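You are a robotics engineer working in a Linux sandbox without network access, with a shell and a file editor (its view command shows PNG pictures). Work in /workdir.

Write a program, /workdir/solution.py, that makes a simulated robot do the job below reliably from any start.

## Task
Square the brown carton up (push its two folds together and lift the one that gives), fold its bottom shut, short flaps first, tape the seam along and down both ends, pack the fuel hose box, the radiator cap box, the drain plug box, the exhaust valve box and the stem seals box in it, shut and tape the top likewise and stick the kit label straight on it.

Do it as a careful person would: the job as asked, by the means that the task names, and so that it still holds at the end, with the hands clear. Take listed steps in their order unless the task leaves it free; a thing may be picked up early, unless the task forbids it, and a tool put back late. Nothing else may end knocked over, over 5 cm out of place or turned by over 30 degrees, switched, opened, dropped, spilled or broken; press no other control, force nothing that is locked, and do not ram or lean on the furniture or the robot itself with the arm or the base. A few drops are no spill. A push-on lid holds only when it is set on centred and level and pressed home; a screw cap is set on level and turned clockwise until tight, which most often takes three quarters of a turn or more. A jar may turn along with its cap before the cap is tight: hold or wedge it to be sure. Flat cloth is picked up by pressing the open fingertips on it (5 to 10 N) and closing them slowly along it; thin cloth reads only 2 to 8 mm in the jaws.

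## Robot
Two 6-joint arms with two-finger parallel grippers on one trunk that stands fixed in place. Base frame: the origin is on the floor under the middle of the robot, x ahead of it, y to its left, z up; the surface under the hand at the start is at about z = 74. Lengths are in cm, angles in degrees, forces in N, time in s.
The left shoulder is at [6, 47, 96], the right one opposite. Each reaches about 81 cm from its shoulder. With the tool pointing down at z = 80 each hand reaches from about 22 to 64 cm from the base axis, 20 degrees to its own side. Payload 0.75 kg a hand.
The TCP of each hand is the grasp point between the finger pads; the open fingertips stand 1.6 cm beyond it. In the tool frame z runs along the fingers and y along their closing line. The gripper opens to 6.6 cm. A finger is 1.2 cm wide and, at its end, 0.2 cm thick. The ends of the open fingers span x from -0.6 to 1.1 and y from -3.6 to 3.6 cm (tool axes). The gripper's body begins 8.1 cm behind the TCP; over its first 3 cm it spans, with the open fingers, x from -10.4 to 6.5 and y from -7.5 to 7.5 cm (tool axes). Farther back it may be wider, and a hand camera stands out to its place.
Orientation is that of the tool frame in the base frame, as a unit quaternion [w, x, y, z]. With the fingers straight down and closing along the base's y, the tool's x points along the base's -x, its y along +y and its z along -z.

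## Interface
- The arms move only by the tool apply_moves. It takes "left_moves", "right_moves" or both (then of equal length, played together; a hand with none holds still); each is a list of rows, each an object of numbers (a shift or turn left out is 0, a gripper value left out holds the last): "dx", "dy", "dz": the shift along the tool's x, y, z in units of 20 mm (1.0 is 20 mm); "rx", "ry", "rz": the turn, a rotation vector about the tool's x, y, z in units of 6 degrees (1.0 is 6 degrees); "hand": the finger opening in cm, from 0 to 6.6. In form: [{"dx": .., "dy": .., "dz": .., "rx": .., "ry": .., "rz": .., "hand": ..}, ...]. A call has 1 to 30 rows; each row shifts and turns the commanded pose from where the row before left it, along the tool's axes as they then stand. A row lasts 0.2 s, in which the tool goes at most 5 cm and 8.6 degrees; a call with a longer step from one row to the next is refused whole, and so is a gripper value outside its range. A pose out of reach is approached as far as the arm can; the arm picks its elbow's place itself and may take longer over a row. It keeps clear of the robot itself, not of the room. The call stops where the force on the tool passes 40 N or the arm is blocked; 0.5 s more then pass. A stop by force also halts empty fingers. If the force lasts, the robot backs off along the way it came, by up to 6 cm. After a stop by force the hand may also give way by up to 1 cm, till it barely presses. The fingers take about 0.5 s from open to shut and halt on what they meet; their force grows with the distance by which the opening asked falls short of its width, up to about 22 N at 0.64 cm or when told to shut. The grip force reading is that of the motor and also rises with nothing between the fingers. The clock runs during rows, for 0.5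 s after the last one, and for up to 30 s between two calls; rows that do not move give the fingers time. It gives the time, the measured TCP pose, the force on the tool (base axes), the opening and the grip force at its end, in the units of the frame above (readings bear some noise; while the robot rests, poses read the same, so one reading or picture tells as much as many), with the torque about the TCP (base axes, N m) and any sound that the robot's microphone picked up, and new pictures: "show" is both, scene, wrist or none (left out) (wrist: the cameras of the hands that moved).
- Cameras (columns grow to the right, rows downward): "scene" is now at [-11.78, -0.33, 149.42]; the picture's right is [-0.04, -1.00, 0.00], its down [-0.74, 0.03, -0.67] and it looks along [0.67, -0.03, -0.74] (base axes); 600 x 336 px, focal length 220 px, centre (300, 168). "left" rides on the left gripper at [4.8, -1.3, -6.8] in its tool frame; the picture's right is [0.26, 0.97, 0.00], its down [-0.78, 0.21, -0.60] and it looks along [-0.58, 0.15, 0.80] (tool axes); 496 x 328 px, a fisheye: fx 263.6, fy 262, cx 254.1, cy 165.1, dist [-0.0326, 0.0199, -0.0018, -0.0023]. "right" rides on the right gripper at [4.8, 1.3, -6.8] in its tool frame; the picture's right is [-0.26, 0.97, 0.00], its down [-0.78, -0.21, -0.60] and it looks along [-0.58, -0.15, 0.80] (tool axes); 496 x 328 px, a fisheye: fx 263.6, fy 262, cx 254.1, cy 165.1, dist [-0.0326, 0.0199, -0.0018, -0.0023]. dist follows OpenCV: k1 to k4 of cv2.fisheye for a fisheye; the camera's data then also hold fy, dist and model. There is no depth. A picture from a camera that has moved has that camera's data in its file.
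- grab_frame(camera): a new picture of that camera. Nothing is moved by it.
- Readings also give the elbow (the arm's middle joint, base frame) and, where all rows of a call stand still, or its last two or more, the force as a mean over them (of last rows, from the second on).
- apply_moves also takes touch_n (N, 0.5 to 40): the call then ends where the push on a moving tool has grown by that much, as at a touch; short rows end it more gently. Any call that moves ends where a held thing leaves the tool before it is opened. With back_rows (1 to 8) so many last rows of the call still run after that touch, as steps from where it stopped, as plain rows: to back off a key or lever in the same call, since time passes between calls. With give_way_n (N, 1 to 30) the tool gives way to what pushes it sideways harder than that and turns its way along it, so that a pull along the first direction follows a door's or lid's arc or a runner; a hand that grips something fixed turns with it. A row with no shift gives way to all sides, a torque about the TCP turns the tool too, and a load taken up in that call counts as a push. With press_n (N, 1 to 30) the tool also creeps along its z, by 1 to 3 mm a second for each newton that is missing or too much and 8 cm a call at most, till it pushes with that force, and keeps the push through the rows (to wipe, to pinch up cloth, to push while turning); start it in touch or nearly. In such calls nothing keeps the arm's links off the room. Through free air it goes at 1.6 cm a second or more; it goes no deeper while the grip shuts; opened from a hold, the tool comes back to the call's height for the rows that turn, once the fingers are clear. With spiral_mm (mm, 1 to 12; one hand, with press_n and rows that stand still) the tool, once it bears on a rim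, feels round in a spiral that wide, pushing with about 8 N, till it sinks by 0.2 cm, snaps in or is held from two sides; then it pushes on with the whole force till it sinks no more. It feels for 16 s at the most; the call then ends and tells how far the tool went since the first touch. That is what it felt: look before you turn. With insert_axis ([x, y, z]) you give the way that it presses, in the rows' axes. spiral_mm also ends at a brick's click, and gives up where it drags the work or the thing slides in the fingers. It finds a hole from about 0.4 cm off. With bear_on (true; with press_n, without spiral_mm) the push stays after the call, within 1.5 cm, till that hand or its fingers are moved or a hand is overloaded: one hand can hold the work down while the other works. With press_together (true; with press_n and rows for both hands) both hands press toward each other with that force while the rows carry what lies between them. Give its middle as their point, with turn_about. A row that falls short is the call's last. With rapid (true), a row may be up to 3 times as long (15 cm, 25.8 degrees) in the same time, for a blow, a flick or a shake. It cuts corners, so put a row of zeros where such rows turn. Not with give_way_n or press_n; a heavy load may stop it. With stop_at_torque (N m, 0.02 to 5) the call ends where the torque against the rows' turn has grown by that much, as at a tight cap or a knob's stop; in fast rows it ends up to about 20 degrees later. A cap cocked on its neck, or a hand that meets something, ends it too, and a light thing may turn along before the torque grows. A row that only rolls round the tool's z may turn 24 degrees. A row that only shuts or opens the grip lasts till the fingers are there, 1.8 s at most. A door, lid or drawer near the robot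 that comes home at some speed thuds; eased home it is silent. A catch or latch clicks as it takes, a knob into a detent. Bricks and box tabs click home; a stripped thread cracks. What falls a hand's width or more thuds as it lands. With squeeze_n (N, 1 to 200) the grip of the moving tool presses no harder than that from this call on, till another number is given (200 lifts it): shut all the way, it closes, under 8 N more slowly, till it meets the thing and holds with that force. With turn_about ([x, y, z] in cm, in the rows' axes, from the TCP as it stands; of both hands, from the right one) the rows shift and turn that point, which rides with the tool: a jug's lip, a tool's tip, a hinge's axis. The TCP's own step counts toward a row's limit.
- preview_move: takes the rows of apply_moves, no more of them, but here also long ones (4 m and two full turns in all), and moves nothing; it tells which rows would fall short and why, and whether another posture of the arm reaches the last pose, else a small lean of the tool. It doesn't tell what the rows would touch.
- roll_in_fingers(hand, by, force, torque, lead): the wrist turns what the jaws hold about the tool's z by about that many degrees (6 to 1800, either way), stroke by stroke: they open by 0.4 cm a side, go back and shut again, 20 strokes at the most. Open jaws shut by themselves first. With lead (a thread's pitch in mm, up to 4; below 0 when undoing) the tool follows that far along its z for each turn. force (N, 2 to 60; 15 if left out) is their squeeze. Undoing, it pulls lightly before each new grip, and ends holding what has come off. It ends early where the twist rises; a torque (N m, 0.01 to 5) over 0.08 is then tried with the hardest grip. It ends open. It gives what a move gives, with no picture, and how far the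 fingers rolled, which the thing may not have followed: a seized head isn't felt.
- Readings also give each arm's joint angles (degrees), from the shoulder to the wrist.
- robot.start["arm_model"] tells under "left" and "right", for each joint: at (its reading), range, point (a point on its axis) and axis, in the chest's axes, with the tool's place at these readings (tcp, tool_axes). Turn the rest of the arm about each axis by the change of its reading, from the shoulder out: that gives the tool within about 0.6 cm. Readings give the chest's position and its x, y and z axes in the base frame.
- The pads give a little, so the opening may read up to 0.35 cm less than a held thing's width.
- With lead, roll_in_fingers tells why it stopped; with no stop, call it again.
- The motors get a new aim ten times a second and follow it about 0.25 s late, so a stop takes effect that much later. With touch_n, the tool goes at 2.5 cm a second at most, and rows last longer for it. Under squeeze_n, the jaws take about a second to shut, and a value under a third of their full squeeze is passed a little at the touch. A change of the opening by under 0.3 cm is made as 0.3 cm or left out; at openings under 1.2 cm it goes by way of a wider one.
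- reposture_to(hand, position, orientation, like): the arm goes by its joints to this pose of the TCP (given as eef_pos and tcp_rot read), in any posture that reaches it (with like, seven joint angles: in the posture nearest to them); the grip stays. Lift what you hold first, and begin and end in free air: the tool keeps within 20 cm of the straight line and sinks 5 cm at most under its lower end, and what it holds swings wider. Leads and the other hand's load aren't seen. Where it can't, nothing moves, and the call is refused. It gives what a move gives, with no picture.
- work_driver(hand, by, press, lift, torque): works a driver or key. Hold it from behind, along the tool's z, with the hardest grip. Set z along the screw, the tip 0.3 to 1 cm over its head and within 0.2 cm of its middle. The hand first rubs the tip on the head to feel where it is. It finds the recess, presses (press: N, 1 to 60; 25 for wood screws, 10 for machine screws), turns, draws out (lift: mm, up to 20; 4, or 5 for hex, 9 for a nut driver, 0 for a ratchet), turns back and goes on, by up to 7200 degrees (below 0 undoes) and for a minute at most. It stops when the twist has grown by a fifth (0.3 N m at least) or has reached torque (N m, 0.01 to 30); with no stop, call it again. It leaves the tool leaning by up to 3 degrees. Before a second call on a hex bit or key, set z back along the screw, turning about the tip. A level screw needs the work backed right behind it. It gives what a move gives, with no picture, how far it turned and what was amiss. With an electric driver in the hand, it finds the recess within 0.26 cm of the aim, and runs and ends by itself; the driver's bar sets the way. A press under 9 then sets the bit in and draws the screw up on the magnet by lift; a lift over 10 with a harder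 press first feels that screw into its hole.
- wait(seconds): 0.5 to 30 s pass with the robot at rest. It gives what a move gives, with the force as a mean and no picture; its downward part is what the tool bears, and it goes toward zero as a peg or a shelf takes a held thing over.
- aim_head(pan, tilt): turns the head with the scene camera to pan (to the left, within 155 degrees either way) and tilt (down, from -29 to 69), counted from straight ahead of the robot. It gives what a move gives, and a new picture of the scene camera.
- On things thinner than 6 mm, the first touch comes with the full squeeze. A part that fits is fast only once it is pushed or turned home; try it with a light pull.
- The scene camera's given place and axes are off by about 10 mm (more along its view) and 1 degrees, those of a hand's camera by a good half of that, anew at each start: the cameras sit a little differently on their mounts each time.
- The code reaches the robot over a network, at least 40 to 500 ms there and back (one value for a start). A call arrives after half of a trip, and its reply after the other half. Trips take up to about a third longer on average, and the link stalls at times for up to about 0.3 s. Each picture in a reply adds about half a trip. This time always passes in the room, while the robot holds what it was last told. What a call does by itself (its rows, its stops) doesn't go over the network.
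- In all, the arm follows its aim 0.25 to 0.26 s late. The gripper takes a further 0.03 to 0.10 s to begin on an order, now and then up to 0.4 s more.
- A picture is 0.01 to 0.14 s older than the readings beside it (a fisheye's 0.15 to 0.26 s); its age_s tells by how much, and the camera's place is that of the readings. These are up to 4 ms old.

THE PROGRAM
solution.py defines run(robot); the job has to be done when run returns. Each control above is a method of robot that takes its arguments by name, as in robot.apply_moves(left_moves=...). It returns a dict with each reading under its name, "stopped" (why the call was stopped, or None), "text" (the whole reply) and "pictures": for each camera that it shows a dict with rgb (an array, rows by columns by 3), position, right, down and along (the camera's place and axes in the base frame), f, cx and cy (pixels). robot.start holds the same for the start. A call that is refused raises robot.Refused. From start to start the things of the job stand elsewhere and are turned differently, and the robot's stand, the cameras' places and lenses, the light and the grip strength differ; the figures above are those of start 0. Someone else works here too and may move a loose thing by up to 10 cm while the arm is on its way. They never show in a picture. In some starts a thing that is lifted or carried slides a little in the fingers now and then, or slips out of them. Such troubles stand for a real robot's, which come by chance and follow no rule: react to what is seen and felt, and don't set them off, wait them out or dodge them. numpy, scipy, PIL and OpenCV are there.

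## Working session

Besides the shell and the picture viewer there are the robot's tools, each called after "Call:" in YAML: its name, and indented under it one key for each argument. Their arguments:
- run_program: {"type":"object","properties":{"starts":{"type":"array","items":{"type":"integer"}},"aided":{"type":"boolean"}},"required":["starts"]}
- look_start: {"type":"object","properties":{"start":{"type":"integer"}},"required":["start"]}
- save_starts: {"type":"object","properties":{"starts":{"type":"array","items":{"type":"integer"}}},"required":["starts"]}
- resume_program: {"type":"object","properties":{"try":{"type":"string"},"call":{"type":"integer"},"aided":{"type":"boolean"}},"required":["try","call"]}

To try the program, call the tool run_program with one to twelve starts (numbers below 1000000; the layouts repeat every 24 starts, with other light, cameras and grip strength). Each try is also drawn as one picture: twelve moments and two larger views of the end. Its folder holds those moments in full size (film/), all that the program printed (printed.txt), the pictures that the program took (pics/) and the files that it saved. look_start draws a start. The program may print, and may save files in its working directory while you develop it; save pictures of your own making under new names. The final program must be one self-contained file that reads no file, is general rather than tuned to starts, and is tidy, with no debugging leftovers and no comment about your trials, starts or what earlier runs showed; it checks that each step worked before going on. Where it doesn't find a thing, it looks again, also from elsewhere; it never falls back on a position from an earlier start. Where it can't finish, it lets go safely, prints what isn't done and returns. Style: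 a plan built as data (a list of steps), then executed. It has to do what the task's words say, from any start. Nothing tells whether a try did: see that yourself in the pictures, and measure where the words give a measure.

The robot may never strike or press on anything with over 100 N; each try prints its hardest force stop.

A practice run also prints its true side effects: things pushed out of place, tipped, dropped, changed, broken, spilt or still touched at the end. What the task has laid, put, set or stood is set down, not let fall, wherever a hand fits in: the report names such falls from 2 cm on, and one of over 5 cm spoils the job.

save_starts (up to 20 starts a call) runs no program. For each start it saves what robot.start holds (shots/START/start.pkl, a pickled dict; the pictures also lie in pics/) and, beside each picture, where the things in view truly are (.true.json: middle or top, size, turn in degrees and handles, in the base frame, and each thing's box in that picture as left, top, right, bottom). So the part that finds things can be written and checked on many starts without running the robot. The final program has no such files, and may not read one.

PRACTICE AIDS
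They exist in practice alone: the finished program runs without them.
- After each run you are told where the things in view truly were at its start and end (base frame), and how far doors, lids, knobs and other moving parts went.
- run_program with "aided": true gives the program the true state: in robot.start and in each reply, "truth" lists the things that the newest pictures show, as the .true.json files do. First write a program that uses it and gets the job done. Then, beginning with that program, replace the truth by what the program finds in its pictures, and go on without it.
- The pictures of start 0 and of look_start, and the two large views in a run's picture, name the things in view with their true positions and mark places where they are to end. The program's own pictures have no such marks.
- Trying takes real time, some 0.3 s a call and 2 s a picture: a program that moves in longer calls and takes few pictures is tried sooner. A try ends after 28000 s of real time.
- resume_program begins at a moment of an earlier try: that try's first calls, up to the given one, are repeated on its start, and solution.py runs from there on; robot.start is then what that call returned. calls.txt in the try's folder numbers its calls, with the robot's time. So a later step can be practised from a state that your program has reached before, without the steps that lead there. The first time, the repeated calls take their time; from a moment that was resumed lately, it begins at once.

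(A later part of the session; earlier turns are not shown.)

```bash
cd /workdir && cat src/vision.py src/eyes.py
```

```text
# ---------------------------------------------------------------- fitting blocks to pictures

def ramp(value, low, high):
    return np.clip((value - low) / (high - low), 0, 1)


def tint(hue, width, strength, rgb):
    """How well, from 0 to 1, colours match a hue (red 0, green 120, blue 240) of at least this strength."""
    r, g, b = np.moveaxis(rgb, -1, 0)
    chroma = (r - (g + b) / 2 + 0.866j * (g - b)) / (rgb.max(-1) + 0.1)
    off = np.abs(wrap(np.angle(chroma, deg=True) - hue))
    return ramp(np.abs(chroma), strength / 2, strength) * ramp(off, width + 6, width)


def whiteness(level, rgb):
    return 5 * np.log(np.maximum(rgb.min(-1) / level, 1))


def darkness(rgb):
    return ramp(rgb.max(-1), 0.62, 0.45) * ramp(rgb.min(-1) + 0.05, 0.65 * rgb.max(-1), 0.8 * rgb.max(-1) + 0.01)


# `edged` stuff has dark parts beside it; for other stuff a dark neighbour is the robot, in front of it.
Stuff = namedtuple('Stuff', 'like edged', defaults=[False])


class View:
    """A picture, its colours scaled so that the grey table reads 1, and its camera (axes: right, down, along)."""

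    def __init__(self, picture, pose, grey=1):
        self.pose, self.dist = pose, picture.get('dist')
        self.focal = vec(picture['f'], picture.get('fy', picture['f']))
        self.centre = vec(picture['cx'], picture['cy']) - 0.5
        self.rgb = (picture['rgb'] / grey).astype(np.float32)

    def pixels(self, points):
        """Where points, given in the camera's axes, show."""
        off = np.hypot(points[..., 0], points[..., 1]) + 1e-9
        angle = np.minimum(np.arctan2(off, points[..., 2]), 1.4)
        radius = np.tan(angle) if self.dist is None else angle * np.polyval([*self.dist[::-1], 1], angle**2)
        return self.centre + self.focal * points[..., :2] * (radius / off)[..., None]

    def colours(self, pixels, image=None):
        image = self.rgb if image is None else image.astype(np.float32)
        rows = pixels.reshape(-1, *pixels.shape[-2:]).astype(np.float32)
        return cv2.remap(image, rows, None, cv2.INTER_LINEAR).reshape(pixels.shape[:-1] + image.shape[2:])

    def at(self, points, image=None):
        return self.colours(self.pixels(self.pose.inv() @ points), image)


def block(size, pose=Pose()):
    """A list of one block: its middle and its three half edges."""
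    return np.vstack([pose.p, (pose.R * size).T / 2])[None]


def drum(radius, height, pose):
    """A cylinder, made of blocks."""
    return np.vstack([block((2 * radius, radius * 0.39, height), pose @ Pose(R=rot(Z, turn))) for turn in np.arange(0, 180, 22.5)])


def placed(pose, blocks):
    return blocks @ pose.R.T + np.outer((1, 0, 0, 0), pose.p)


def depths(blocks, rays):
    """Per block and ray from the origin: how many ray lengths away they meet."""
    inverse = np.linalg.inv(blocks[:, 1:])
    slope = rays @ inverse + 1e-12
    middle, half = blocks[:, :1] @ inverse / slope, 1 / np.abs(slope)
    enter, leave = (middle - half).max(-1), (middle + half).min(-1)
    return np.where((0 < enter) & (enter < leave), enter, np.inf)


class Outline:
    """Points along the edges of blocks that stand out in a view; `inner` ones have another block behind them."""

    def __init__(self, view, blocks):
        blocks = placed(view.pose.inv(), blocks)
        pixel = np.linalg.norm(blocks[:, 0], axis=1).mean() / view.focal[0]
        eyes = -(blocks[:, :1] @ np.linalg.inv(blocks[:, 1:]))[:, 0]
        rows = []
        for n, axis, a, b in product(range(len(blocks)), range(3), (-1, 1), (-1, 1)):
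            if (a * eyes[n, axis - 2] > 1) != (b * eyes[n, axis - 1] > 1):
                count = min(30, int(np.linalg.norm(blocks[n, axis + 1]) / pixel / 1.2))
                rows += [(n, axis + 1, 1, *([(2 * i + 1) / count - 1, a, b] * 2)[3 - axis:6 - axis]) for i in range(count)]
        (self.owner, axis), self.mix = np.array(rows)[:, :2].T.astype(int), np.array(rows)[:, 2:]
        points = self.points(blocks)
        reach = np.linalg.norm(points, axis=1)
        out = unit(np.cross(blocks[self.owner, axis], points))
        out *= (-np.sign(np.sum(out * blocks[self.owner, 0], axis=1)) * reach / view.focal[0])[:, None]
        behind, faces = (depths(blocks, points + 2.5 * out) - 1) * reach, unit(blocks[:, 3])
        flush = (np.abs(np.sum(faces[self.owner] * faces[behind.argmin(0)], axis=1)) > 0.9) & (behind.min(0) < 3)
        pixels = view.pixels(points)
        shown = (((depths(blocks, points).min(0) - 1) * reach > -0.6) & (behind.min(0) > -3) & ~flush
                 & (np.abs(pixels - view.centre) < view.centre).all(1))
        self.view, self.inner = view, np.isfinite(behind.min(0))[shown]
        self.owner, self.mix, self.out, self.pixels = self.owner[shown], self.mix[shown], out[shown], pixels[shown]
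        self.normal = unit(view.pixels(points[shown] + self.out) - self.pixels)

    def points(self, blocks):
        return np.einsum('nk,nkj->nj', self.mix, blocks[self.owner])

    def shifts(self, blocks, camera):
        """By how many pixels the points move outward when the blocks and the camera's pose become these."""
        return np.sum((self.view.pixels(camera.inv() @ self.points(blocks)) - self.pixels) * self.normal, axis=1)

    def edges(self, stuff, radius):
        """Per point: how far out the picture has an edge of this stuff, and how clear it is."""
        steps = np.arange(-2 * radius - 3, 2 * radius + 3.1, 0.5)
        rgb = cv2.blur(self.view.colours(self.pixels[:, None] + steps[:, None] * self.normal[:, None]), (3, 1))
        like, hidden = stuff.like(rgb), darkness(rgb) * (not stuff.edged)
        slope = np.linalg.norm(rgb[:, 2:] - rgb[:, :-2], axis=-1)
        before, peak, after = slope[:, 2:-4], slope[:, 3:-3], slope[:, 4:-2]
        contrast = ramp(peak / (np.linalg.norm(rgb[:, 4:-4], axis=-1) + 0.2), 0.02, 0.12)
        clear = np.where(self.inner[:, None], 0.6 * like[:, :-8] * like[:, 8:], np.clip(like[:, :-8] - like[:, 8:], 0, 1))
        clear *= contrast * (1 - hidden[:, 8:]) * (peak > before) * (peak >= after)
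        offset = steps[4:-4] + np.clip((after - before) / (8 * peak - 4 * (before + after) + 1e-9), -0.25, 0.25)
        best = np.arange(len(clear)), (clear * np.exp(-(offset / radius)**2 / 2)).argmax(1)
        return offset[best], clear[best]

    def support(self, stuff):
        """The length, in pixels, that lies on an edge, less that which plainly doesn't."""
        offset, clear = self.edges(stuff, 1.5)
        inside, beside = self.view.colours(self.pixels + np.multiply.outer((-2, 2), self.normal))
        plain = (1 - darkness(inside)) * (1 - darkness(beside))
        wrong = 1 - stuff.like(inside) + np.abs(stuff.like(beside) - self.inner)
        crowd = np.exp(-np.sum((self.pixels[:, None] - self.pixels)**2, axis=-1) / 12).sum(1)
        return np.sum((clear * np.exp(-offset**2 / 4) - plain * (0.25 + 0.5 * wrong)) * 6 / crowd)


def fit(views, shape, spread, stuff, radii=(4, 3, 2, 1.5, 1, 1), cameras=None):
    """The values, within about `spread` of zero, that lay the blocks shape(values) on the pictures' edges.

    Also returns the share of the outline that then lies on an edge. With cameras(values) the views move too.
    """
    spread = np.asarray(spread, float)
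    values, poses = np.zeros(len(spread)), [view.pose for view in views]
    cameras = cameras or (lambda values: poses)
    for radius in radii:
        for view, pose in zip(views, cameras(values)):
            view.pose = pose
        outlines = {n: outline for n, view in enumerate(views) for outline in [Outline(view, shape(values))] if len(outline.pixels)}
        if not outlines:
            return values, 0
        offset, clear = np.hstack([outline.edges(stuff, radius) for outline in outlines.values()])
        trials = [(shape(values + step), cameras(values + step)) for step in np.diag(spread / 100)]
        slopes = 100 * np.array([np.hstack([outline.shifts(blocks, moved[n]) for n, outline in outlines.items()])
                                 for blocks, moved in trials])
        step = np.zeros(len(spread))
        for tolerance in radius * vec(3, 2, 1.3, 1, 1):
            weighted = slopes * clear / (1 + ((offset - step @ slopes) / tolerance)**2)**2 / (6 * radius**2)
            step = np.linalg.solve(weighted @ slopes.T + np.eye(len(spread)), weighted @ offset - values / spread)
        values += step * spread
    return values, np.mean(clear * np.exp(-((offset - step @ slopes) / radius)**2 / 2))


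def nudge(values):
    return Pose(values[:3], turn_matrix(values[3:6]))


def locate(view, blocks, stuff, spots, turns):
    """Of these spots and turns about the vertical, the pose in which the blocks best cover the stuff, and how well."""
    like = np.minimum(stuff.like(view.rgb), 1)
    best = Pose(), -1
    for turn in turns if len(spots) else ():
        turned = placed(Pose(R=rot(Z, turn)), blocks)
        outline = Outline(view, placed(Pose(spots.mean(0)), turned))
        points, out = outline.points(turned)[~outline.inner], outline.out[~outline.inner] @ view.pose.R.T
        scores = sum(view.at(spots[:, None] + points - gap * out, like) - view.at(spots[:, None] + points + gap * out, like)
                     for gap in (1, 3)).mean(1) / 2
        best = max(best, (Pose(spots[scores.argmax()], rot(Z, turn)), scores.max()), key=lambda option: option[1])
    return best


def grid(xs, ys, z, step):
    return np.array([(x, y, z) for x in np.arange(*xs, step) for y in np.arange(*ys, step)])


def slid(values):
    return Pose([*values[:2], 0], rot(Z, values[2]))


def find(views, blocks, stuff, guess, spread, radii=(2, 1.5, 1, 1)):
    """The pose of a rigid thing near a guess, and the share of its outline that shows."""
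    values, match = fit(views, lambda values: placed(guess @ nudge(values), blocks), spread, stuff, radii)
    return guess @ nudge(values), match


# ---------------------------------------------------------------- seeing the things

CARDBOARD, TAPE = Stuff(partial(tint, 34, 9, 0.26)), Stuff(partial(tint, 30, 9, 0.6))
GUN_RED, PAPER = Stuff(partial(tint, 0, 9, 0.3), True), Stuff(partial(whiteness, 0.9), True)
BOX_STUFF = {'fuel hose box': Stuff(partial(tint, 140, 25, 0.2)), 'radiator cap box': Stuff(partial(tint, 213, 15, 0.3)),
             'drain plug box': Stuff(partial(tint, 47, 5, 0.4)), 'stem seals box': Stuff(partial(tint, 3, 8, 0.3)),
             'exhaust valve box': Stuff(partial(whiteness, 1.1))}
LEVEL, CLOSE = (1.5, 1.5, 0.15, 0.3, 0.3, 8), (24, 12, 6, 3, 2, 2)
GUN = np.vstack([drum(3.65, 0.2, Pose([5.75, 10, 2.4])), block((2, 12.7, 2.4), Pose([3.3, 23.05, 0]))])
LABEL = block((7.6, 11.4, 0.05))


def box_shape(name):
    """What stands out from the table: of the white box only its top."""
    length, width, height = BOXES[name]
    return block((length, width, 0.1), Pose(height / 2 * Z)) if name == 'exhaust valve box' else block(BOXES[name])


class Eyes:
    """The three cameras, and what they show of the things."""

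    def __init__(self, rig):
        self.rig = rig
        self.mount = dict.fromkeys(CAMERAS, Pose())
        self.grey = dict.fromkeys(CAMERAS, 1)

    def view(self, camera='scene'):
        picture = self.rig.robot.grab_frame(camera=camera)['pictures'][camera]
        pose = Pose(picture['position'], frame(picture['along'], x=picture['right'])) @ self.mount[camera]
        return View(picture, self.rig.correction(camera) @ pose if camera in HANDS else pose, self.grey[camera])

    def calibrate(self, shots):
        """Finds the joints' zeros and the cameras' mounts from shots (camera, joints, view) of the flat carton."""
        for camera in CAMERAS:
            views = [view for name, _, view in shots if name == camera]
            rgb = np.vstack([view.at(grid((30, 60), (-35, 50), TABLE, 2)) for view in views])
            plain = rgb[np.ptp(rgb, axis=1) < 0.17 * rgb.max(1)]
            self.grey[camera] = np.median(plain[plain[:, 1] > 0.6 * np.percentile(plain[:, 1], 85)], axis=0)
            for view in views:
                view.rgb /= self.grey[camera]
        flat = lying(Pose(), 2).blocks()
        ground, _ = locate(shots[0][2], flat, CARDBOARD, grid((20, 60), (-25, 20), TABLE, 1.5), range(-40, 41, 5))

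        def parts(values):
            return (ground @ slid(values), dict(zip(HANDS, values[3:15].reshape(2, 6))),
                    dict(zip(CAMERAS, map(nudge, values[15:].reshape(3, 6)))))

        def cameras(values, read=[view.pose for _, _, view in shots]):
            _, zero, mount = parts(values)
            return [(pose if q is None else pose_for(name, q + zero[name]) @ pose_for(name, q).inv() @ pose) @ mount[name]
                    for (name, q, _), pose in zip(shots, read)]
        spread = [2, 2, 3] + 2 * [0.8, 0.5, 0.5, 2.5, 2.5, 3] + [1, 1, 1.5, 1, 1, 1] + 2 * [0.5, 0.5, 1, 0.4, 0.4, 0.4]
        values, match = fit([view for _, _, view in shots], lambda values: placed(parts(values)[0], flat), spread, CARDBOARD,
                            (25, 16, 10, 6, 4, 3, 2, 1.5, 1, 1), cameras)
        ground, self.rig.zero, self.mount = parts(values)
        self.match, self.values = match, values
        spots = grid((10, 80), (-50, 90), TABLE, 1)
        rgb = shots[0][2].at(spots).reshape(70, 140, 3)
        grey = ndimage.binary_opening((np.ptp(rgb, axis=-1) < 0.08 * rgb.max(-1)) & (rgb.min(-1) > 0.7), iterations=2)
        self.table = ConvexHull(spots[grey.ravel(), :2]).equations
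        return lying(ground, 2)

    def carton(self, guesses):
        """The carton as it is, from one or more guesses at it."""
        view = self.view()

        def support(carton):
            return Outline(view, carton.blocks()).support(CARDBOARD)

        def refined(carton):
            spread = [2, 2, 5, 0.1 if carton.square < 10 else 4 if carton.square > 80 else 10] + 4 * [12 if carton.stands else 1]
            return carton.varied(fit([view], lambda values: carton.varied(values).blocks(), spread, CARDBOARD)[0])
        options = []
        for guess in np.atleast_1d(guesses):
            guess = guess.varied(np.zeros(8))
            here = Pose(guess.pose.p)
            there, _ = locate(view, placed(here.inv(), guess.blocks()), CARDBOARD, here @ grid((-12, 13), (-12, 13), 0, 1.2), range(-30, 31, 10))
            options += [refined(guess), refined(Carton(there @ here.inv() @ guess.pose, guess.square, guess.flaps))]
        carton = max(options, key=support)
        for wall in WALLS * carton.stands:
            other = max((carton.folded({wall: angle}) for angle in range(-48, 121, 8)), key=support)
            if support(other) > support(carton) + 3:
                carton = refined(other)
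        self.match = support(carton)
        self.view('left'), self.view('right')
        return carton

    def boxes(self, names):
        """The poses of these boxes on the table, if the head sees them all."""
        view, found = self.view(), {}
        table = np.where(np.abs(view.rgb - 1).max(-1, keepdims=True) < 0.3, view.rgb, 1)
        view.rgb /= cv2.medianBlur((table * 128).astype(np.uint8), 41) / 128
        spots = grid((18, 76), (-30, 80), TABLE, 0.7)
        spots = spots[self.on_table(spots) > 0]
        for name in filter(names.__contains__, BOX_STUFF):
            size, colour = BOXES[name], BOX_STUFF[name].like
            stuff = Stuff(lambda rgb: 0.4 * np.minimum(colour(rgb), 1) + 0.6 * ramp(np.abs(rgb - 1).max(-1), 0.1, 0.25), True)
            near = spots + size[2] / 2 * Z
            near = near[view.at(near, cv2.blur(np.minimum(colour(view.rgb), 1), (15, 15))) > 0.06]
            guess, cover = locate(view, block(size), stuff, near, range(0, 180, 10))
            pose, match = find([view], block(size), stuff, guess, LEVEL)
            self.match = cover, match
            if match < 0.15:
                return None
            found[name] = pose
            spots = spots[(np.abs(pose.inv() @ spots) > np.divide(size, 2) + 1).any(1)]
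        return found

    def box(self, name, guess):
        pose, self.match = find([self.view('left')], box_shape(name), BOX_STUFF[name], guess, LEVEL, CLOSE)
        return pose if self.match > 0.3 else None

    def gun(self):
        view = self.view()
        guess, _ = locate(view, GUN, GUN_RED, grid((20, 62), (-52, -8), TABLE + 2.9, 1), range(120, 241, 5))
        pose, self.match = find([view], GUN, GUN_RED, guess, LEVEL)
        return pose if self.match > 0.3 else None

    def near_gun(self, guess):
        pose, self.match = find([self.view('right')], GUN, GUN_RED, guess, LEVEL, CLOSE)
        return pose if self.match > 0.3 else None

    def held_gun(self, hold):
        hand = self.rig.pose('right')
        views = [self.view('right'), self.view()]
        values, self.match = fit(views, lambda values: placed(hand @ nudge(values) @ hold.inv(), GUN), (1, 0.3, 1, 2, 5, 2), GUN_RED, CLOSE)
        return hold @ nudge(values).inv()

    def label(self):
        view = self.view()
        guess, _ = locate(view, LABEL, PAPER, grid((32, 76), (-62, -12), TABLE + 7.5, 0.7), range(-150, -29, 6))
        pose, self.match = find([view], LABEL, PAPER, guess, LEVEL)
        return pose if self.match > 0.4 else None

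    def near_label(self, guess):
        pose, self.match = find([self.view('right')], LABEL, PAPER, guess, LEVEL, CLOSE)
        return pose if self.match > 0.2 else None

    def held_label(self, spot):
        self.view(), self.view('right')
        return spot

    def laid_label(self, spot):
        view, yaw = self.view(), heading(spot.R[:, 0])
        guess, _ = locate(view, LABEL, PAPER, spot @ grid((-5, 5), (-7, 7), 0, 0.5), yaw + np.arange(-30, 31, 5))
        pose, self.match = find([view], LABEL, PAPER, guess, LEVEL)
        return pose if self.match > 0.4 else None

    def taped(self, carton):
        self.view()
        return True

    def on_table(self, points):
        """How far inside the table's edge the points lie."""
        return -(points[:, :2] @ self.table[:, :2].T + self.table[:, 2]).max(1)
```

```bash
cd /workdir && cat src/eyes_true.py src/dbg.py; cat rec.py film.sh pic.sh ed.py
```

```text
RealEyes = Eyes
def cerr(c, t):
    if c.pose.gap(t.pose)[1] > 120:
        o = dict(zip(WALLS, WALLS[2:] + WALLS[:2])); c = Carton(c.pose @ Pose(R=rot(Z, 180)), c.square, {(o[w], e): a for (w, e), a in c.flaps.items()})
    d = np.r_[c.pose.p - t.pose.p, c.pose.gap(t.pose)[1], (c.square - t.square) * t.sq_seen, [c.flaps[w, t.end] - t.seen.get((w, t.end), c.flaps[w, t.end]) for w in WALLS]]
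    if min(c.upper('long')) > 70: d[[6, 8]] = 0
    return d
def perr(P, T, per=180): return None if P is None or T is None else np.r_[P.p - T.p, wrap(heading(P.R[:, 0]) - heading(T.R[:, 0]), per)]
def judge(e, kind, a, res):
    g = e.rig; m = np.round(e.match, 2) if hasattr(e, 'match') else ''
    def say(name, P, T, tol=0.7):
        d = perr(P, T)
        if P is None or d is not None and (abs(d) > [tol, tol, tol, 6 * tol]).any(): print('   EYE', kind, name[:9], d, m)
    if kind == 'carton':
        t = true_carton(g)
        if t and res:
            d = cerr(res, t); print('     T:', cstr(t), f'EYE {d} {m}' if (abs(d) > [.7, .7, .7, 3, 4, 12, 12, 12, 12]).any() else '')
    if kind == 'boxes':
        for n in a[0]: say(n, (res or {}).get(n), true_pose(g, n), 1.5)
    if kind == 'box': say(a[0], res, true_pose(g, a[0]))
    if kind in ('gun', 'near_gun'): say('', res, res and true_gun(g, res), 1)
    if kind in ('label', 'near_label', 'laid_label', 'held_label'): say('', res, true_pose(g, 'kit label'))
    if kind == 'laid_label': P = a[0].inv() @ true_pose(g, 'kit label'); print('label off', P.p, round(heading(P.R[:, 0])))
    if kind == 'held_gun':
        G = g.pose('right') @ res.inv(); P = true_gun(g, G); top = deck(true_carton(g)).inv()
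        print('  gun at', top @ P.p, 'eye', top.R @ (G.p - P.p), 'hold', res.p, round(-heading(-res.R[1:, 2])), m)
def _watch(kind):
    f = getattr(Eyes, kind)
    def g(e, *a):
        if not isinstance(e.rig.robot, Spy) or PICS.get('busy'): return f(e, *a)
        PICS.clear(); PICS['busy'] = 1; res = None; arg = copy.deepcopy(a) if kind != 'calibrate' else None
        if kind == 'calibrate':
            raw = [(n, q, dict(f=v.focal[0], fy=v.focal[1], cx=v.centre[0] + .5, cy=v.centre[1] + .5, dist=v.dist, rgb=v.rgb.astype(np.uint8)), v.pose) for n, q, v in a[0]]
        try: res = f(e, *a)
        finally:
            del PICS['busy']; who = [l.name for l in traceback.extract_stack()]; who = who[who.index('run') + 1]
            if kind == 'calibrate': arg = raw, e.grey, e.mount, e.rig.zero, e.table
            with open('rec.pkl', 'ab') as fh:
                pickle.dump(dict(kind=kind, who=who, n=e.rig.robot.n, args=arg, res=res, pics=dict(PICS), truth=truth(e.rig), reply={k: v for k, v in e.rig.reply.items() if k not in ('pictures', 'truth')}), fh)
        if e.rig.robot.truth:
            try:
                if kind == 'calibrate': print('cal %.2f' % e.match, res.pose.p - true_carton(e.rig).pose.p)
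                judge(e, kind, a, res)
            except Exception as x: print('judge', x)
        return res
    setattr(Eyes, kind, g)
PICS = {}
for _k in list(vars(Eyes)):
    if _k[0] != '_' and _k not in ('view', 'on_table'): _watch(_k)

from scipy.optimize import least_squares
import pickle, glob, os, sys, types, copy, traceback
np.set_printoptions(precision=1, suppress=True, linewidth=200)
KNOWN = ('stopped','text','clock','truth','pictures','chest position','chest axes','head pan, tilt','stops so far')
def rep(g, tag, hands=HANDS):
    print(tag, end=' ')
    for h in ([hands] if isinstance(hands,str) else hands):
        print(f'{h[0]} e', g.lag(h).round(1), 'F', g.force(h).round().astype(int), 'w%.1f' % g.opening(h), end='  ')
    print(g.heard, g.reply['stopped'] or '')
def truth(g):
    return {n.replace('brown carton ', ''): t for n, t in g.robot.truth.items()}
def snap(g, *cams):
    for c in cams or ('scene',): g.robot.grab_frame(camera=c)
def _key(r): return (r['clock'], tuple(r['left_eef_pos']), tuple(r['right_eef_pos']))
class Spy:
    def __init__(s, robot):
        s._r = robot; s.start = s.last = robot.start; s.Refused = robot.Refused; s.n = 0; s.job = None; s.step = 0
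        s.truth = {t['name']: t for t in robot.start.get('truth', [])}
    def __reduce__(s): return (int, ())
    def dump(s):
        with open('state3.pkl', 'ab') as f: pickle.dump((_key(s.last), s.n, s.step, s.truth, pickle.dumps(s.job)), f)
    def __getattr__(s, name):
        f = getattr(s._r, name)
        def call(**kw):
            r = f(**kw); s.n += 1
            if 'left_eef_pos' in r: s.last = r
            PICS.update(r.get('pictures') or {})
            if r.get('stopped') and 'touch_n' not in kw: print('   !! stop at call', s.n, r['stopped'][11:75])
            if 'short' in r.get('text', ''): print('   !! short at call', s.n, [l[-110:] for l in r['text'].split('\n') if 'short' in l])
            new = {t['name']: t for t in r.get('truth', [])}
            if sum('carton' in n for n in new) >= 4: s.truth = {n: t for n, t in s.truth.items() if 'carton' not in n}
            s.truth.update(new)
            return r
        return call
def mark(job, name=''):
    spy = job.rig.robot; spy.dump(); print(f'@{spy.n} t{spy.last["clock"]:.0f} {name}')
def states(fn):
    with open(fn, 'rb') as f:
        while True:
            try: yield pickle.load(f)
            except EOFError: break
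def picklable():
    m = types.ModuleType('sol'); m.__dict__.update(globals()); sys.modules['sol'] = m
    for v in list(globals().values()):
        if isinstance(v, type) and v.__module__ == Spy.__module__ and v is not Spy: v.__module__ = 'sol'
def run(robot):
    picklable()
    spy = Spy(robot); job = None
    if robot.start['clock'] > 0:
        k = _key(robot.start); best = None
        for fn in sorted(glob.glob('../*/state3.pkl'))[::-1][:400]:
            for e in states(fn):
                d = abs(e[0][0] - k[0]) * 0.01 + np.abs(np.array(e[0][1:]) - np.array(k[1:])).sum()
                if best is None or d < best[0] - 1e-9: best = (d, e, fn)
            if best and best[0] < 1e-6: break
        print('resumed', best[0], best[1][1:3], best[2])
        _, spy.n, spy.step, spy.truth, blob = best[1]; job = pickle.loads(blob); job.rig.robot = spy
    spy.job = job = job or Job(spy)
    try:
        while spy.step < len(PLAN) and not PLAN[spy.step][0].startswith(UNTIL):
            name, action, *args = PLAN[spy.step]
            action(job, *args); spy.step += 1; mark(job, name)
        extra(job)
    except Trouble as e: print('TROUBLE', e, [f'{l.name}:{l.lineno}' for l in traceback.extract_tb(e.__traceback__)][1:])
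    except Exception: print('CRASH', traceback.format_exc()[-900:])
    finally: print('END call', spy.n, ' ' * 3000)

def true_carton(g):
    T = truth(g) if not isinstance(g, dict) else g
    sq = [T[w + ' wall']['now'] if w != 'back' else 180 - T['back wall']['now'] for w in WALLS if w + ' wall' in T]
    fl = {(w, e): T[f'{w} {e} flap']['now'] for w in WALLS for e in ENDS if f'{w} {e} flap' in T}
    c = Carton(Pose(), sq[0] if sq else 90, fl); A = []; B = []
    if 'brown carton' in T: A.append(c.wall('front')[0]); B.append(T['brown carton']['centre'])
    for w in WALLS:
        if w + ' wall' in T: A.append(c.wall(w)[0]); B.append(T[w + ' wall']['centre'])
    for (w, e) in fl:
        h, al, d, _ = c.flap(w, e); t = T[f'{w} {e} flap']
        A += [h, h + d * FLAP / 2]; B += [t['pivot'], t['centre']]
    if len(A) < 4: return None
    A = np.array(A); B = np.array(B)
    R = Rotation.align_vectors(B - B.mean(0), A - A.mean(0))[0].as_matrix()
    c.pose = Pose(B.mean(0) - R @ A.mean(0), R); c.res = np.abs(c.pose @ A - B).max(); c.seen = fl; c.sq_seen = bool(sq)
    return c
def cstr(c):
    seen = getattr(c, 'seen', c.flaps)
    f = lambda e: ' '.join(f'{w[0]}{c.flaps[w, e]:.0f}' for w in WALLS if (w, e) in seen and abs(c.flaps[w, e]) > 2)
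    return f'p {c.pose.p} yaw {heading(c.pose.R[:,0]):.0f} tilt {np.degrees(np.arccos(np.clip(c.pose.R[2,2],-1,1))):.0f} sq {c.square:.0f} B[{f("bottom")}] T[{f("top")}]'
def tr(g, *names):
    snap(g); T = truth(g); c = true_carton(g)
    s = cstr(c) if c else 'no carton'
    for n in names:
        if n in T: s += f' | {n[:8]} ' + ' '.join(str(v) for k, v in T[n].items() if k in ('centre', 'yaw', 'tilt'))
    print('     T:', s)
def true_gun(g, guess):
    t=truth(g).get('red tape gun')
    if not t: return None
    def f(x):
        P=Pose(guess.p+x[:3],turn_matrix(x[3:])@guess.R)
        m=-P.R[:,1]
        return np.r_[P@[5,14.1,0]-t['centre'],P@[3.3,23.4,0]-t['handles'][0],0.1*wrap(heading(m)-t['yaw'])*np.hypot(*m[:2]),0.1*(np.degrees(np.arccos(min(1,P.R[2,2])))-t['tilt']),x[3:]*0.002]
    x=least_squares(f,np.zeros(6)+.01).x
    return Pose(guess.p+x[:3],turn_matrix(x[3:])@guess.R)
def true_pose(g, name):
    t = truth(g).get(name)
    return t and Pose(t['centre'], rot(Z, t['yaw']))
def record(g, kind, arg, *cams):
    pics = {c: g.robot.grab_frame(camera=c)['pictures'][c] for c in cams}
    who = [l.name for l in traceback.extract_stack()]; who = who[who.index('run') + 1]
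    with open('rec.pkl', 'ab') as f:
        pickle.dump(dict(kind=kind, who=who, n=g.robot.n, arg=arg, pics=pics, truth=truth(g), reply={k: v for k, v in g.reply.items() if k not in ('pictures', 'truth')}), f)
def merged_carton(g, guess):
    c = true_carton(g); seen = dict.fromkeys(c.flaps, np.nan) | c.seen
    c = Carton(c.pose, c.square, seen).carried(Pose()); guess = min(np.atleast_1d(guess), key=lambda o: o.pose.gap(c.pose)[1])
    c.flaps = {k: guess.flaps[k] if np.isnan(v) else v for k, v in c.flaps.items()}
    return c
UNTIL = 'zzz'
def extra(job): pass
TRACE = {}
_move = Rig.move
LEANS = []
def _traced(s, paths, **k):
    try: return _traced2(s, paths, **k)
    finally:
        if LEANS and max(l for h, l in LEANS) > 25: print('   lean', max(LEANS, key=lambda e: e[1]), [f'{l.name}:{l.lineno}' for l in traceback.extract_stack()][-2], file=sys.__stdout__ if 'dry' in sys.argv[0] else None)
        LEANS.clear()
        if s.heard or max(np.linalg.norm(s.lag(h)) for h in paths) > 0.9: rep(s, '  ' + [f'{l.name}:{l.lineno}' for l in traceback.extract_stack() if l.name not in ('press', 'grip', 'approach', 'roll')][-2], list(paths))
def _traced2(s, paths, **k):
    who = [l.name for l in traceback.extract_stack() if l.name in TRACE]
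    if not who or k.get('rest'): return _move(s, paths, **k)
    every = TRACE[who[-1]]; paths = {h: p if isinstance(p, list) else [p] for h, p in paths.items()}
    for i in range(0, max(map(len, paths.values())), every):
        part = {h: p[i:i + every] for h, p in paths.items() if len(p) > i}
        ok = _move(s, part, **k); hd = s.heard; snap(s); c = true_carton(s)
        print(f'#{s.robot.n}', ' '.join(f'{h[0]}{s.lag(h).round(1)}' for h in part), hd, watch(s, c))
        if not ok: return False
    return True
Rig.move = _traced
def watch(g, c):
    job = g.robot.job
    if g.load['right'] and hasattr(job, 'hold') and c:
        P = true_gun(g, g.pose('right') @ job.hold.inv()); Q = deck(c).inv() @ P
        return f'roller {Q.p} lean {heading((Q.R[2,1], Q.R[0,1])):.0f} c {c.pose.p[:2]} ' + cstr(c).split(' sq ')[1]
    return cstr(c) if c else ''
from t import *
picklable()
def recs(run): 
    return [r for d in sorted(glob.glob(f'/workdir/runs/{run}*')) if os.path.exists(d+'/rec.pkl') for r in [dict(e, run=d[14:]) for e in states(d+'/rec.pkl')]]
def sheet(ims, cols, fn='/workdir/v/a.png'):
    h,w=ims[0].shape[:2]; W=np.zeros((h*((len(ims)+cols-1)//cols), w*cols,3),np.uint8)
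    for i,im in enumerate(ims): W[i//cols*h:(i//cols+1)*h, i%cols*w:(i%cols+1)*w]=im if im.ndim==3 else im[...,None]
    cv2.imwrite(fn,W[:,:,::-1])
def given(p): return Pose(p['position'], frame(p['along'], x=p['right']))
def draw(view, blocks, stuff=None, s=2, im=None, col=(0,255,255)):
    if im is None: im=cv2.resize(np.clip(view.rgb*150,0,255).astype(np.uint8),None,fx=s,fy=s,interpolation=cv2.INTER_CUBIC)
    o=Outline(view, blocks); ok=np.ones(len(o.pixels),bool)
    if stuff and len(ok): off,cl=o.edges(stuff,1); ok=(abs(off)<1.2)&(cl>0.2)
    for p,k in zip(o.pixels,ok):
        u,v=((p+.5)*s).astype(int)
        if 0<=u<im.shape[1]-1 and 0<=v<im.shape[0]-1: im[v:v+2,u:u+2]=col if k else (255,0,0)
    return im
class Replay:
    """Eyes on recorded pictures."""
    def __init__(s): s.robot=s; s.zero={h:np.zeros(6) for h in HANDS}; s.eyes=RealEyes(s)
    def use(s,r): s.r=r; s.reply=r['reply']; return s.eyes
    def grab_frame(s,camera): return {'pictures':s.r['pics']}
    correction,joints,pose,opening=Rig.correction,Rig.joints,Rig.pose,Rig.opening
def old_replay(run):
    R=[r for r in recs(run) if r['run']==run]; g=Replay(); e=g.eyes
    fn=f'v/cal_{run}.pkl'
    if not os.path.exists(fn):
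        sid={'081_start6':'082_start6','081_start2':'082_start2'}.get(run); p=[r for r in R if r['kind']=='survey'][0]; c=true_carton(p['truth'])
        if sid:
            Q=[r for r in recs(sid) if r['run']==sid]; p=Q[0]['pics']['scene']
            e.calibrate([('scene',None,View(p,given(p)))]+[(h,np.delete(r['reply'][h+'_joint angles'],2),View(r['pics'][h],given(r['pics'][h]))) for r in Q[1::3] for h in [r['arg'][0]]])
        else:
            v=g.use(p).view(); rgb=v.at(grid((30,60),(-35,50),TABLE,2)); e.grey['scene']=np.median(rgb[np.ptp(rgb,axis=1)<.17*rgb.max(1)],0); v=e.view(); P=v.pose
            e.mount['scene']=nudge(fit([v],lambda x:c.blocks(),[1,1,1.5,1,1,1],CARDBOARD,(8,5,3,2,1,1),lambda x:[P@nudge(x)])[0]); e.grey['left']=e.grey['right']=vec(135,135,135)
        pickle.dump((e.grey,e.mount,g.zero),open(fn,'wb'))
    e.grey,e.mount,g.zero=pickle.load(open(fn,'rb')); return g,R
def crop(im,uv,w,h):
    u,v=np.clip(np.array(uv,int)-(w//2,h//2),0,(im.shape[1]-w,im.shape[0]-h)); return im[v:v+h,u:u+w]
def replay(run):
    R=[r for r in recs(run) if r['run']==run]; g=Replay(); e=g.eyes
    cal=[r for r in R if r['kind']=='calibrate'] or [next(states(sorted(f for f in glob.glob(f'/workdir/runs/*_{run.split("_")[1]}/rec.pkl') if f[14:]<run and next(states(f))['kind']=='calibrate')[-1]))]
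    _,e.grey,e.mount,g.zero,e.table=cal[-1]['args']; return g,R
def names(*a): return sorted(os.path.basename(d) for x in a for d in glob.glob(f'/workdir/runs/{x}'+('' if 'start' in x else '*')))
#!/bin/bash
# film.sh RUN frames... : montage of film frames
R=$(ls -d runs/$1*|head -1); shift
python3 - $R "$@" <<'PY'
import sys,glob
from PIL import Image,ImageDraw
fs=sorted(glob.glob(sys.argv[1]+'/film/*.png')); fs=[fs[int(i)] for i in sys.argv[2:]] or fs
cols=min(3,len(fs)); W=Image.new('RGB',(400*cols,260*((len(fs)+cols-1)//cols)))
for i,f in enumerate(fs):
    im=Image.open(f).convert('RGB').crop((150,85,490,306)).resize((400,260),Image.LANCZOS); ImageDraw.Draw(im).text((3,3),f[-11:],fill=(255,255,0)); W.paste(im,((i%cols)*400,(i//cols)*260))
W.save('v/a.png')
PY
#!/bin/bash
# pic.sh RUN cols idx... (negative indices into the pictures of the run)
R=$(ls -d runs/$1*|head -1); shift
python3 - $R "$@" <<'PY'
import sys,glob
from PIL import Image,ImageDraw
fs=sorted(glob.glob(sys.argv[1]+'/pics/*.png')); cols=int(sys.argv[2]); fs=[fs[int(i)] for i in sys.argv[3:]]
W=Image.new('RGB',(400*cols,290*((len(fs)+cols-1)//cols)))
for i,f in enumerate(fs):
    im=Image.open(f).convert('RGB'); im=(im.crop((165,25,455,235)) if 'scene' in f else im.rotate(180)).resize((400,290),Image.LANCZOS); ImageDraw.Draw(im).text((3,3),f[-13:],fill=(255,255,0)); W.paste(im,((i%cols)*400,(i//cols)*290))
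W.save('v/a.png')
PY
import re,sys
def put(fn, text, before=None):
    """Replaces the top-level defs in `text` by name, or inserts them before `before`."""
    s=open(fn).read()
    for block in re.split(r'\n(?=def |class )', '\n'+text.strip('\n'))[1:]:
        name=re.match(r'(def|class) \w+[(:]',block).group(0); block=block.rstrip('\n')+'\n'
        m=re.search(r'^'+re.escape(name)+r'.*\n(?:(?:[ ].*)?\n)*',s,re.M)
        if m: s=s[:m.start()]+block+('\n\n' if m.end()<len(s) else '')+s[m.end():]
        elif before: i=s.index('\n'+before)+1; s=s[:i]+block+'\n\n'+s[i:]
        else: s=s.rstrip('\n')+'\n\n\n'+block
    open(fn,'w').write(s)
def sub(fn,*pairs):
    s=open(fn).read()
    for a,b in zip(pairs[::2],pairs[1::2]):
        assert s.count(a)>=1,('missing',a); s=s.replace(a,b)
    open(fn,'w').write(s)
S='/workdir/src/steps.py'; C='/workdir/src/core.py'
```

Call:
run_program:
  starts: [0,1,2,3]
  aided: true

```text
start 0: the program ran to its end; ended at 458 s after 229 calls; force stops 1, the hardest at 40 N; side effects: none; picture: runs/084_start0/film.png
truly, at the start (base frame, cm): brown carton middle [28.2, 3.3, 74.2], turned -86.0 degrees; fuel hose box middle [32.9, 42.8, 76.0], turned -5.0 degrees; brown carton inside top [23.7, 3.0, 82.8], turned -86.0 degrees; radiator cap box middle [38.2, 30.0, 76.0], turned -171.0 degrees; drain plug box middle [27.4, 25.6, 75.3], turned -78.0 degrees; exhaust valve box middle [51.4, -2.0, 75.4], turned -96.0 degrees; stem seals box middle [52.0, 32.1, 75.1], turned -68.0 degrees; kit label middle [43.5, -40.1, 81.5], turned -114.0 degrees; brown carton back top flap middle [38.6, -13.1, 75.2], turned to 0.0 degrees (shut 90.0, open 0.0); brown carton back wall middle [29.2, -13.6, 75.2],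 turned to 178.0 degrees (shut 90.0, open 0.0); brown carton front top flap middle [37.5, 3.9, 74.2], turned to 0.0 degrees (shut 90.0, open 0.0); brown carton left top flap middle [36.9, 7.4, 74.9], turned to 0.0 degrees (shut 90.0, open 0.0); brown carton left wall middle [28.0, 6.8, 74.9], turned to 2.0 degrees (shut 90.0, open 0.0); brown carton back bottom flap middle [19.9, -14.2, 75.2], turned to 0.0 degrees (shut 90.0, open 0.0); brown carton front bottom flap middle [18.8, 2.7, 74.2], turned to 0.0 degrees (shut 90.0, open 0.0); brown carton left bottom flap middle [19.0, 6.3, 74.9], turned to 0.0 degrees (shut 90.0, open 0.0)
truly, at the end (base frame, cm): brown carton middle [30.1, -12.8, 87.6], turned -27.0 degrees; fuel hose box middle [32.9, 42.8, 76.0], turned -5.0 degrees; brown carton inside top [34.1, -5.1, 92.1], turned -27.0 degrees; radiator cap box middle [39.0, 61.9, 76.0], turned -180.0 degrees; drain plug box middle [29.1, 60.3, 75.3], turned -90.0 degrees; exhaust valve box middle [59.1, 60.3, 75.4], turned -91.0 degrees; stem seals box middle [49.1, 62.5, 75.1], turned -90.0 degrees; kit label middle [43.5, -40.1, 81.5], turned -114.0 degrees; red tape gun middle [27.6, -43.5, 76.9], turned 98.0 degrees; label feeder middle [45.9, -41.2, 77.7], turned -114.0 degrees; brown carton back wall middle [38.6, 2.3, 87.6], turned to 92.0 degrees (shut 90.0, open 0.0); brown carton back bottom flap middle [36.6, -1.5, 92.7], turned to 90.3 degrees (shut 90.0, open 0.0); brown carton left bottom flap middle [27.3, -1.7, 92.3], turned to 90.1 degrees (shut 90.0, open 0.0); brown carton front top flap middle [30.2, -12.7, 78.3], turned to 2.2 degrees (shut 90.0, open 0.0); brown carton left wall middle [23.6, 0.4, 87.6], turned to 88.0 degrees (shut 90.0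, open 0.0); brown carton back top flap middle [38.6, 2.2, 78.3], turned to 1.5 degrees (shut 90.0, open 0.0)
truly, parts that move: brown carton back top flap turns from 90 (shut) to 0 (open) degrees: 0 at the start, -0.8 to 1.5 on the way, 1.5 at the end; brown carton back wall turns from 90 (shut) to 0 (open) degrees: 178 at the start, 67 to 178 on the way, 92 at the end; brown carton front top flap turns from 90 (shut) to 0 (open) degrees: 0 at the start, 0 to 4.8 on the way, 2.2 at the end; brown carton left top flap turns from 90 (shut) to 0 (open) degrees: 0 at the start, 0 to 0 on the way, 0 at the end; brown carton left wall turns from 90 (shut) to 0 (open) degrees: 2 at the start, 2 to 113 on the way, 88 at the end; brown carton back bottom flap turns from 90 (shut) to 0 (open) degrees: 0 at the start, -4.6 to 90.3 on the way, 90.3 at the end; brown carton front bottom flap turns from 90 (shut) to 0 (open) degrees: 0 at the start, -1.4 to 90.3 on the way, 90.2 at the end; brown carton left bottom flap turns from 90 (shut) to 0 (open) degrees: 0 at the start, -10.5 to 161.8 on the way, 90.1 at the end

start 1: the program ran to its end; ended at 216 s after 103 calls; force stops 1, the hardest at 43 N; side effects: none; picture: runs/084_start1/film.png
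truly, at the start (base frame, cm): fuel hose box middle [43.6, 32.1, 76.0], turned -37.0 degrees; brown carton inside top [41.0, -3.5, 82.8], turned -104.0 degrees; radiator cap box middle [38.1, 45.1, 76.0], turned 112.0 degrees; drain plug box middle [34.7, 22.9, 75.3], turned 1.0 degrees; exhaust valve box middle [52.3, 15.8, 75.4], turned 106.0 degrees; stem seals box middle [31.3, 31.8, 75.1], turned 11.0 degrees; kit label middle [55.9, -44.1, 81.5], turned -66.0 degrees; brown carton back wall middle [41.4, -21.1, 75.2], turned to 178.0 degrees (shut 90.0, open 0.0); brown carton back bottom flap middle [32.2, -18.8, 75.2], turned to 0.0 degrees (shut 90.0, open 0.0); brown carton front bottom flap middle [36.3, -2.3, 74.2], turned to 0.0 degrees (shut 90.0, open 0.0); brown carton back top flap middle [50.5, -23.3, 75.2], turned to 0.0 degrees (shut 90.0, open 0.0); brown carton left wall middle [46.2, -1.1, 74.9], turned to 2.0 degrees (shut 90.0, open 0.0); brown carton left bottom flap middle [37.5, 1.0, 74.9], turned to 0.0 degrees (shut 90.0, open 0.0); brown carton front top flap middle [54.5, -6.8, 74.2], turned to 0.0 degrees (shut 90.0, open 0.0); brown carton left top flap middle [54.9, -3.3, 74.9], turned to 0.0 degrees (shut 90.0, open 0.0); red tape gun middle [37.1, -47.2, 76.9], turned 70.0 degrees
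truly, at the end (base frame, cm): brown carton middle [44.7, 5.2, 74.2], turned -92.0 degrees; fuel hose box middle [32.4, 57.7, 76.0], turned 0.0 degrees; brown carton inside top [40.3, 5.4, 82.9], turned -92.0 degrees; radiator cap box middle [38.1, 45.1, 76.0], turned 112.0 degrees; drain plug box middle [50.6, 47.7, 75.3], turned 0.0 degrees; exhaust valve box middle [48.8, 57.7, 75.4], turned 180.0 degrees; stem seals box middle [28.5, 38.1, 75.1], turned 90.0 degrees; kit label middle [55.9, -44.1, 81.5], turned -66.0 degrees; brown carton left wall middle [44.8, 8.8, 74.9], turned to 2.0 degrees (shut 90.0, open 0.0); brown carton right wall middle [44.1, -15.3, 74.5], turned to 2.0 degrees (shut 90.0, open 0.0); brown carton left bottom flap middle [35.9, 9.0, 74.9], turned to 0.0 degrees (shut 90.0, open 0.0); brown carton right top flap middle [53.1, -15.5, 74.5], turned to 0.0 degrees (shut 90.0, open 0.0); brown carton left top flap middle [53.8, 8.5, 74.9], turned to 0.0 degrees (shut 90.0, open 0.0); brown carton back wall middle [44.2, -11.7, 75.2], turned to 178.0 degrees (shut 90.0, open 0.0); brown carton right bottom flap middle [35.1, -15.0, 74.5], turned to 0.0 degrees (shut 90.0, open 0.0); brown carton front bottom flap middle [35.4, 5.5, 74.2], turned to -0.0 degrees (shut 90.0, open 0.0)
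truly, parts that move: brown carton back wall turns from 90 (shut) to 0 (open) degrees: 178 at the start, 178 to 178 on the way, 178 at the end; brown carton back bottom flap turns from 90 (shut) to 0 (open) degrees: 0 at the start, 0 to 0 on the way, 0 at the end; brown carton front bottom flap turns from 90 (shut) to 0 (open) degrees: 0 at the start, 0 to 0 on the way, -0 at the end; brown carton back top flap turns from 90 (shut) to 0 (open) degrees: 0 at the start, 0 to 0 on the way, 0 at the end; brown carton left wall turns from 90 (shut) to 0 (open) degrees: 2 at the start, 2 to 2 on the way, 2 at the end; brown carton left bottom flap turns from 90 (shut) to 0 (open) degrees: 0 at the start, 0 to 0 on the way, 0 at the end; brown carton front top flap turns from 90 (shut) to 0 (open) degrees: 0 at the start, 0 to 0 on the way, -0 at the end; brown carton left top flap turns from 90 (shut) to 0 (open) degrees: 0 at the start, 0 to 0 on the way, 0 at the end

start 2: the program ran to its end; ended at 248 s after 114 calls; force stops 1, the hardest at 44 N; side effects: none; picture: runs/084_start2/film.png
truly, at the start (base frame, cm): brown carton middle [47.2, 3.3, 74.2], turned -96.0 degrees; fuel hose box middle [49.7, 32.6, 76.0], turned -1.0 degrees; brown carton inside top [42.7, 3.8, 82.8], turned -96.0 degrees; radiator cap box middle [42.2, 21.4, 76.0], turned -96.0 degrees; drain plug box middle [32.1, 23.6, 75.3], turned -151.0 degrees; exhaust valve box middle [61.5, 33.3, 75.4], turned -142.0 degrees; stem seals box middle [51.0, 25.0, 75.1], turned 68.0 degrees; kit label middle [58.5, -45.5, 81.5], turned -90.0 degrees; brown carton back bottom flap middle [36.0, -12.6, 75.2], turned to 0.0 degrees (shut 90.0, open 0.0); brown carton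 back wall middle [45.3, -13.6, 75.2], turned to 178.0 degrees (shut 90.0, open 0.0); brown carton front bottom flap middle [37.8, 4.3, 74.2], turned to 0.0 degrees (shut 90.0, open 0.0); brown carton left bottom flap middle [38.6, 7.8, 74.9], turned to 0.0 degrees (shut 90.0, open 0.0); brown carton left wall middle [47.5, 6.8, 74.9], turned to 2.0 degrees (shut 90.0, open 0.0); brown carton back top flap middle [54.6, -14.6, 75.2], turned to 0.0 degrees (shut 90.0, open 0.0); brown carton left top flap middle [56.5, 5.8, 74.9], turned to 0.0 degrees (shut 90.0, open 0.0); brown carton front top flap middle [56.5, 2.2, 74.2], turned to 0.0 degrees (shut 90.0, open 0.0)
truly, at the end (base frame, cm): brown carton middle [44.4, 7.6, 74.2], turned -91.0 degrees; fuel hose box middle [47.4, 50.2, 76.0], turned 1.0 degrees; brown carton inside top [40.0, 7.7, 82.8], turned -91.0 degrees; radiator cap box middle [49.4, 62.5, 76.0], turned -89.0 degrees; drain plug box middle [33.3, 54.1, 75.3], turned -180.0 degrees; exhaust valve box middle [35.3, 64.0, 75.4], turned -180.0 degrees; stem seals box middle [59.4, 58.1, 75.1], turned 90.0 degrees; kit label middle [58.5, -45.5, 81.5], turned -90.0 degrees; brown carton left wall middle [44.5, 11.1, 74.9], turned to 2.0 degrees (shut 90.0, open 0.0); brown carton right wall middle [44.0, -12.9, 74.5], turned to 2.0 degrees (shut 90.0, open 0.0); brown carton left bottom flap middle [35.5, 11.3, 74.9], turned to 0.0 degrees (shut 90.0, open 0.0); brown carton right top flap middle [53.0, -13.0, 74.5], turned to -0.0 degrees (shut 90.0, open 0.0); brown carton left top flap middle [53.5, 11.0, 74.9], turned to 0.0 degrees (shut 90.0, open 0.0); brown carton back wall middle [44.1, -9.4, 75.2], turned to 178.0 degrees (shut 90.0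, open 0.0); brown carton right bottom flap middle [35.0, -12.7, 74.5], turned to 0.0 degrees (shut 90.0, open 0.0); brown carton front bottom flap middle [35.0, 7.8, 74.2], turned to 0.0 degrees (shut 90.0, open 0.0)
truly, parts that move: brown carton back bottom flap turns from 90 (shut) to 0 (open) degrees: 0 at the start, 0 to 0 on the way, 0 at the end; brown carton back wall turns from 90 (shut) to 0 (open) degrees: 178 at the start, 178 to 178 on the way, 178 at the end; brown carton front bottom flap turns from 90 (shut) to 0 (open) degrees: 0 at the start, 0 to 0 on the way, 0 at the end; brown carton left bottom flap turns from 90 (shut) to 0 (open) degrees: 0 at the start, 0 to 0 on the way, 0 at the end; brown carton left wall turns from 90 (shut) to 0 (open) degrees: 2 at the start, 2 to 2 on the way, 2 at the end; brown carton back top flap turns from 90 (shut) to 0 (open) degrees: 0 at the start, 0 to 0 on the way, 0 at the end; brown carton left top flap turns from 90 (shut) to 0 (open) degrees: 0 at the start, 0 to 0 on the way, 0 at the end; brown carton front top flap turns from 90 (shut) to 0 (open) degrees: 0 at the start, 0 to 0 on the way, -0 at the end

start 3: the program ran to its end; ended at 235 s after 100 calls; force stops 1, the hardest at 43 N; side effects: none; picture: runs/084_start3/film.png
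truly, at the start (base frame, cm): brown carton middle [38.8, 0.4, 74.2], turned -76.0 degrees; fuel hose box middle [40.0, 21.4, 76.0], turned -174.0 degrees; brown carton inside top [34.5, -0.7, 82.8], turned -76.0 degrees; radiator cap box middle [31.7, 35.6, 76.0], turned 22.0 degrees; drain plug box middle [61.4, 11.3, 75.3], turned 73.0 degrees; exhaust valve box middle [54.6, 27.9, 75.4], turned 59.0 degrees; stem seals box middle [44.1, 43.0, 75.1], turned -155.0 degrees; kit label middle [48.5, -48.3, 81.5], turned -82.0 degrees; brown carton front bottom flap middle [29.7, -1.8, 74.2], turned to 0.0 degrees (shut 90.0, open 0.0); brown carton left bottom flap middle [29.2, 1.7, 74.9], turned to 0.0 degrees (shut 90.0, open 0.0); brown carton back bottom flap middle [33.8, -18.3, 75.2], turned to 0.0 degrees (shut 90.0, open 0.0); brown carton back wall middle [42.9, -16.1, 75.2], turned to 178.0 degrees (shut 90.0, open 0.0); brown carton left wall middle [37.9, 3.8, 74.9], turned to 2.0 degrees (shut 90.0, open 0.0); brown carton front top flap middle [47.9, 2.7, 74.2], turned to 0.0 degrees (shut 90.0, open 0.0); brown carton left top flap middle [46.7, 6.0, 74.9], turned to 0.0 degrees (shut 90.0, open 0.0); brown carton back top flap middle [52.0, -13.8, 75.2], turned to 0.0 degrees (shut 90.0, open 0.0)
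truly, at the end (base frame, cm): brown carton middle [43.8, 6.1, 74.2], turned -91.0 degrees; fuel hose box middle [32.4, 57.8, 76.0], turned 180.0 degrees; brown carton inside top [39.3, 6.2, 82.8], turned -91.0 degrees; radiator cap box middle [31.7, 35.6, 76.0], turned 22.0 degrees; drain plug box middle [32.5, 47.6, 75.3], turned 180.0 degrees; exhaust valve box middle [48.9, 57.4, 75.4], turned -1.0 degrees; stem seals box middle [44.1, 43.0, 75.1], turned -155.0 degrees; kit label middle [48.5, -48.3, 81.5], turned -82.0 degrees; brown carton left wall middle [43.8, 9.6, 74.9], turned to 2.0 degrees (shut 90.0, open 0.0); brown carton right wall middle [43.4, -14.4, 74.5], turned to 2.0 degrees (shut 90.0, open 0.0); brown carton left top flap middle [52.8, 9.4, 74.9], turned to 0.0 degrees (shut 90.0, open 0.0); brown carton right top flap middle [52.4, -14.6, 74.5], turned to -0.0 degrees (shut 90.0, open 0.0); brown carton left bottom flap middle [34.9, 9.7, 74.9], turned to 0.0 degrees (shut 90.0, open 0.0); brown carton back wall middle [43.5, -10.9, 75.2], turned to 178.0 degrees (shut 90.0, open 0.0); brown carton right bottom flap middle [34.5, -14.3, 74.5], turned to -0.0 degrees (shut 90.0, open 0.0); brown carton front top flap middle [53.2, 5.9, 74.2], turned to 0.0 degrees (shut 90.0, open 0.0)
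truly, parts that move: brown carton front bottom flap turns from 90 (shut) to 0 (open) degrees: 0 at the start, 0 to 0 on the way, 0 at the end; brown carton left bottom flap turns from 90 (shut) to 0 (open) degrees: 0 at the start, 0 to 0 on the way, 0 at the end; brown carton back bottom flap turns from 90 (shut) to 0 (open) degrees: 0 at the start, 0 to 0 on the way, 0 at the end; brown carton back wall turns from 90 (shut) to 0 (open) degrees: 178 at the start, 178 to 178 on the way, 178 at the end; brown carton left wall turns from 90 (shut) to 0 (open) degrees: 2 at the start, 2 to 2 on the way, 2 at the end; brown carton front top flap turns from 90 (shut) to 0 (open) degrees: 0 at the start, 0 to 0 on the way, 0 at the end; brown carton left top flap turns from 90 (shut) to 0 (open) degrees: 0 at the start, 0 to 0 on the way, 0 at the end; brown carton back top flap turns from 90 (shut) to 0 (open) degrees: 0 at the start, -0.7 to 0 on the way, -0.7 at the end
```

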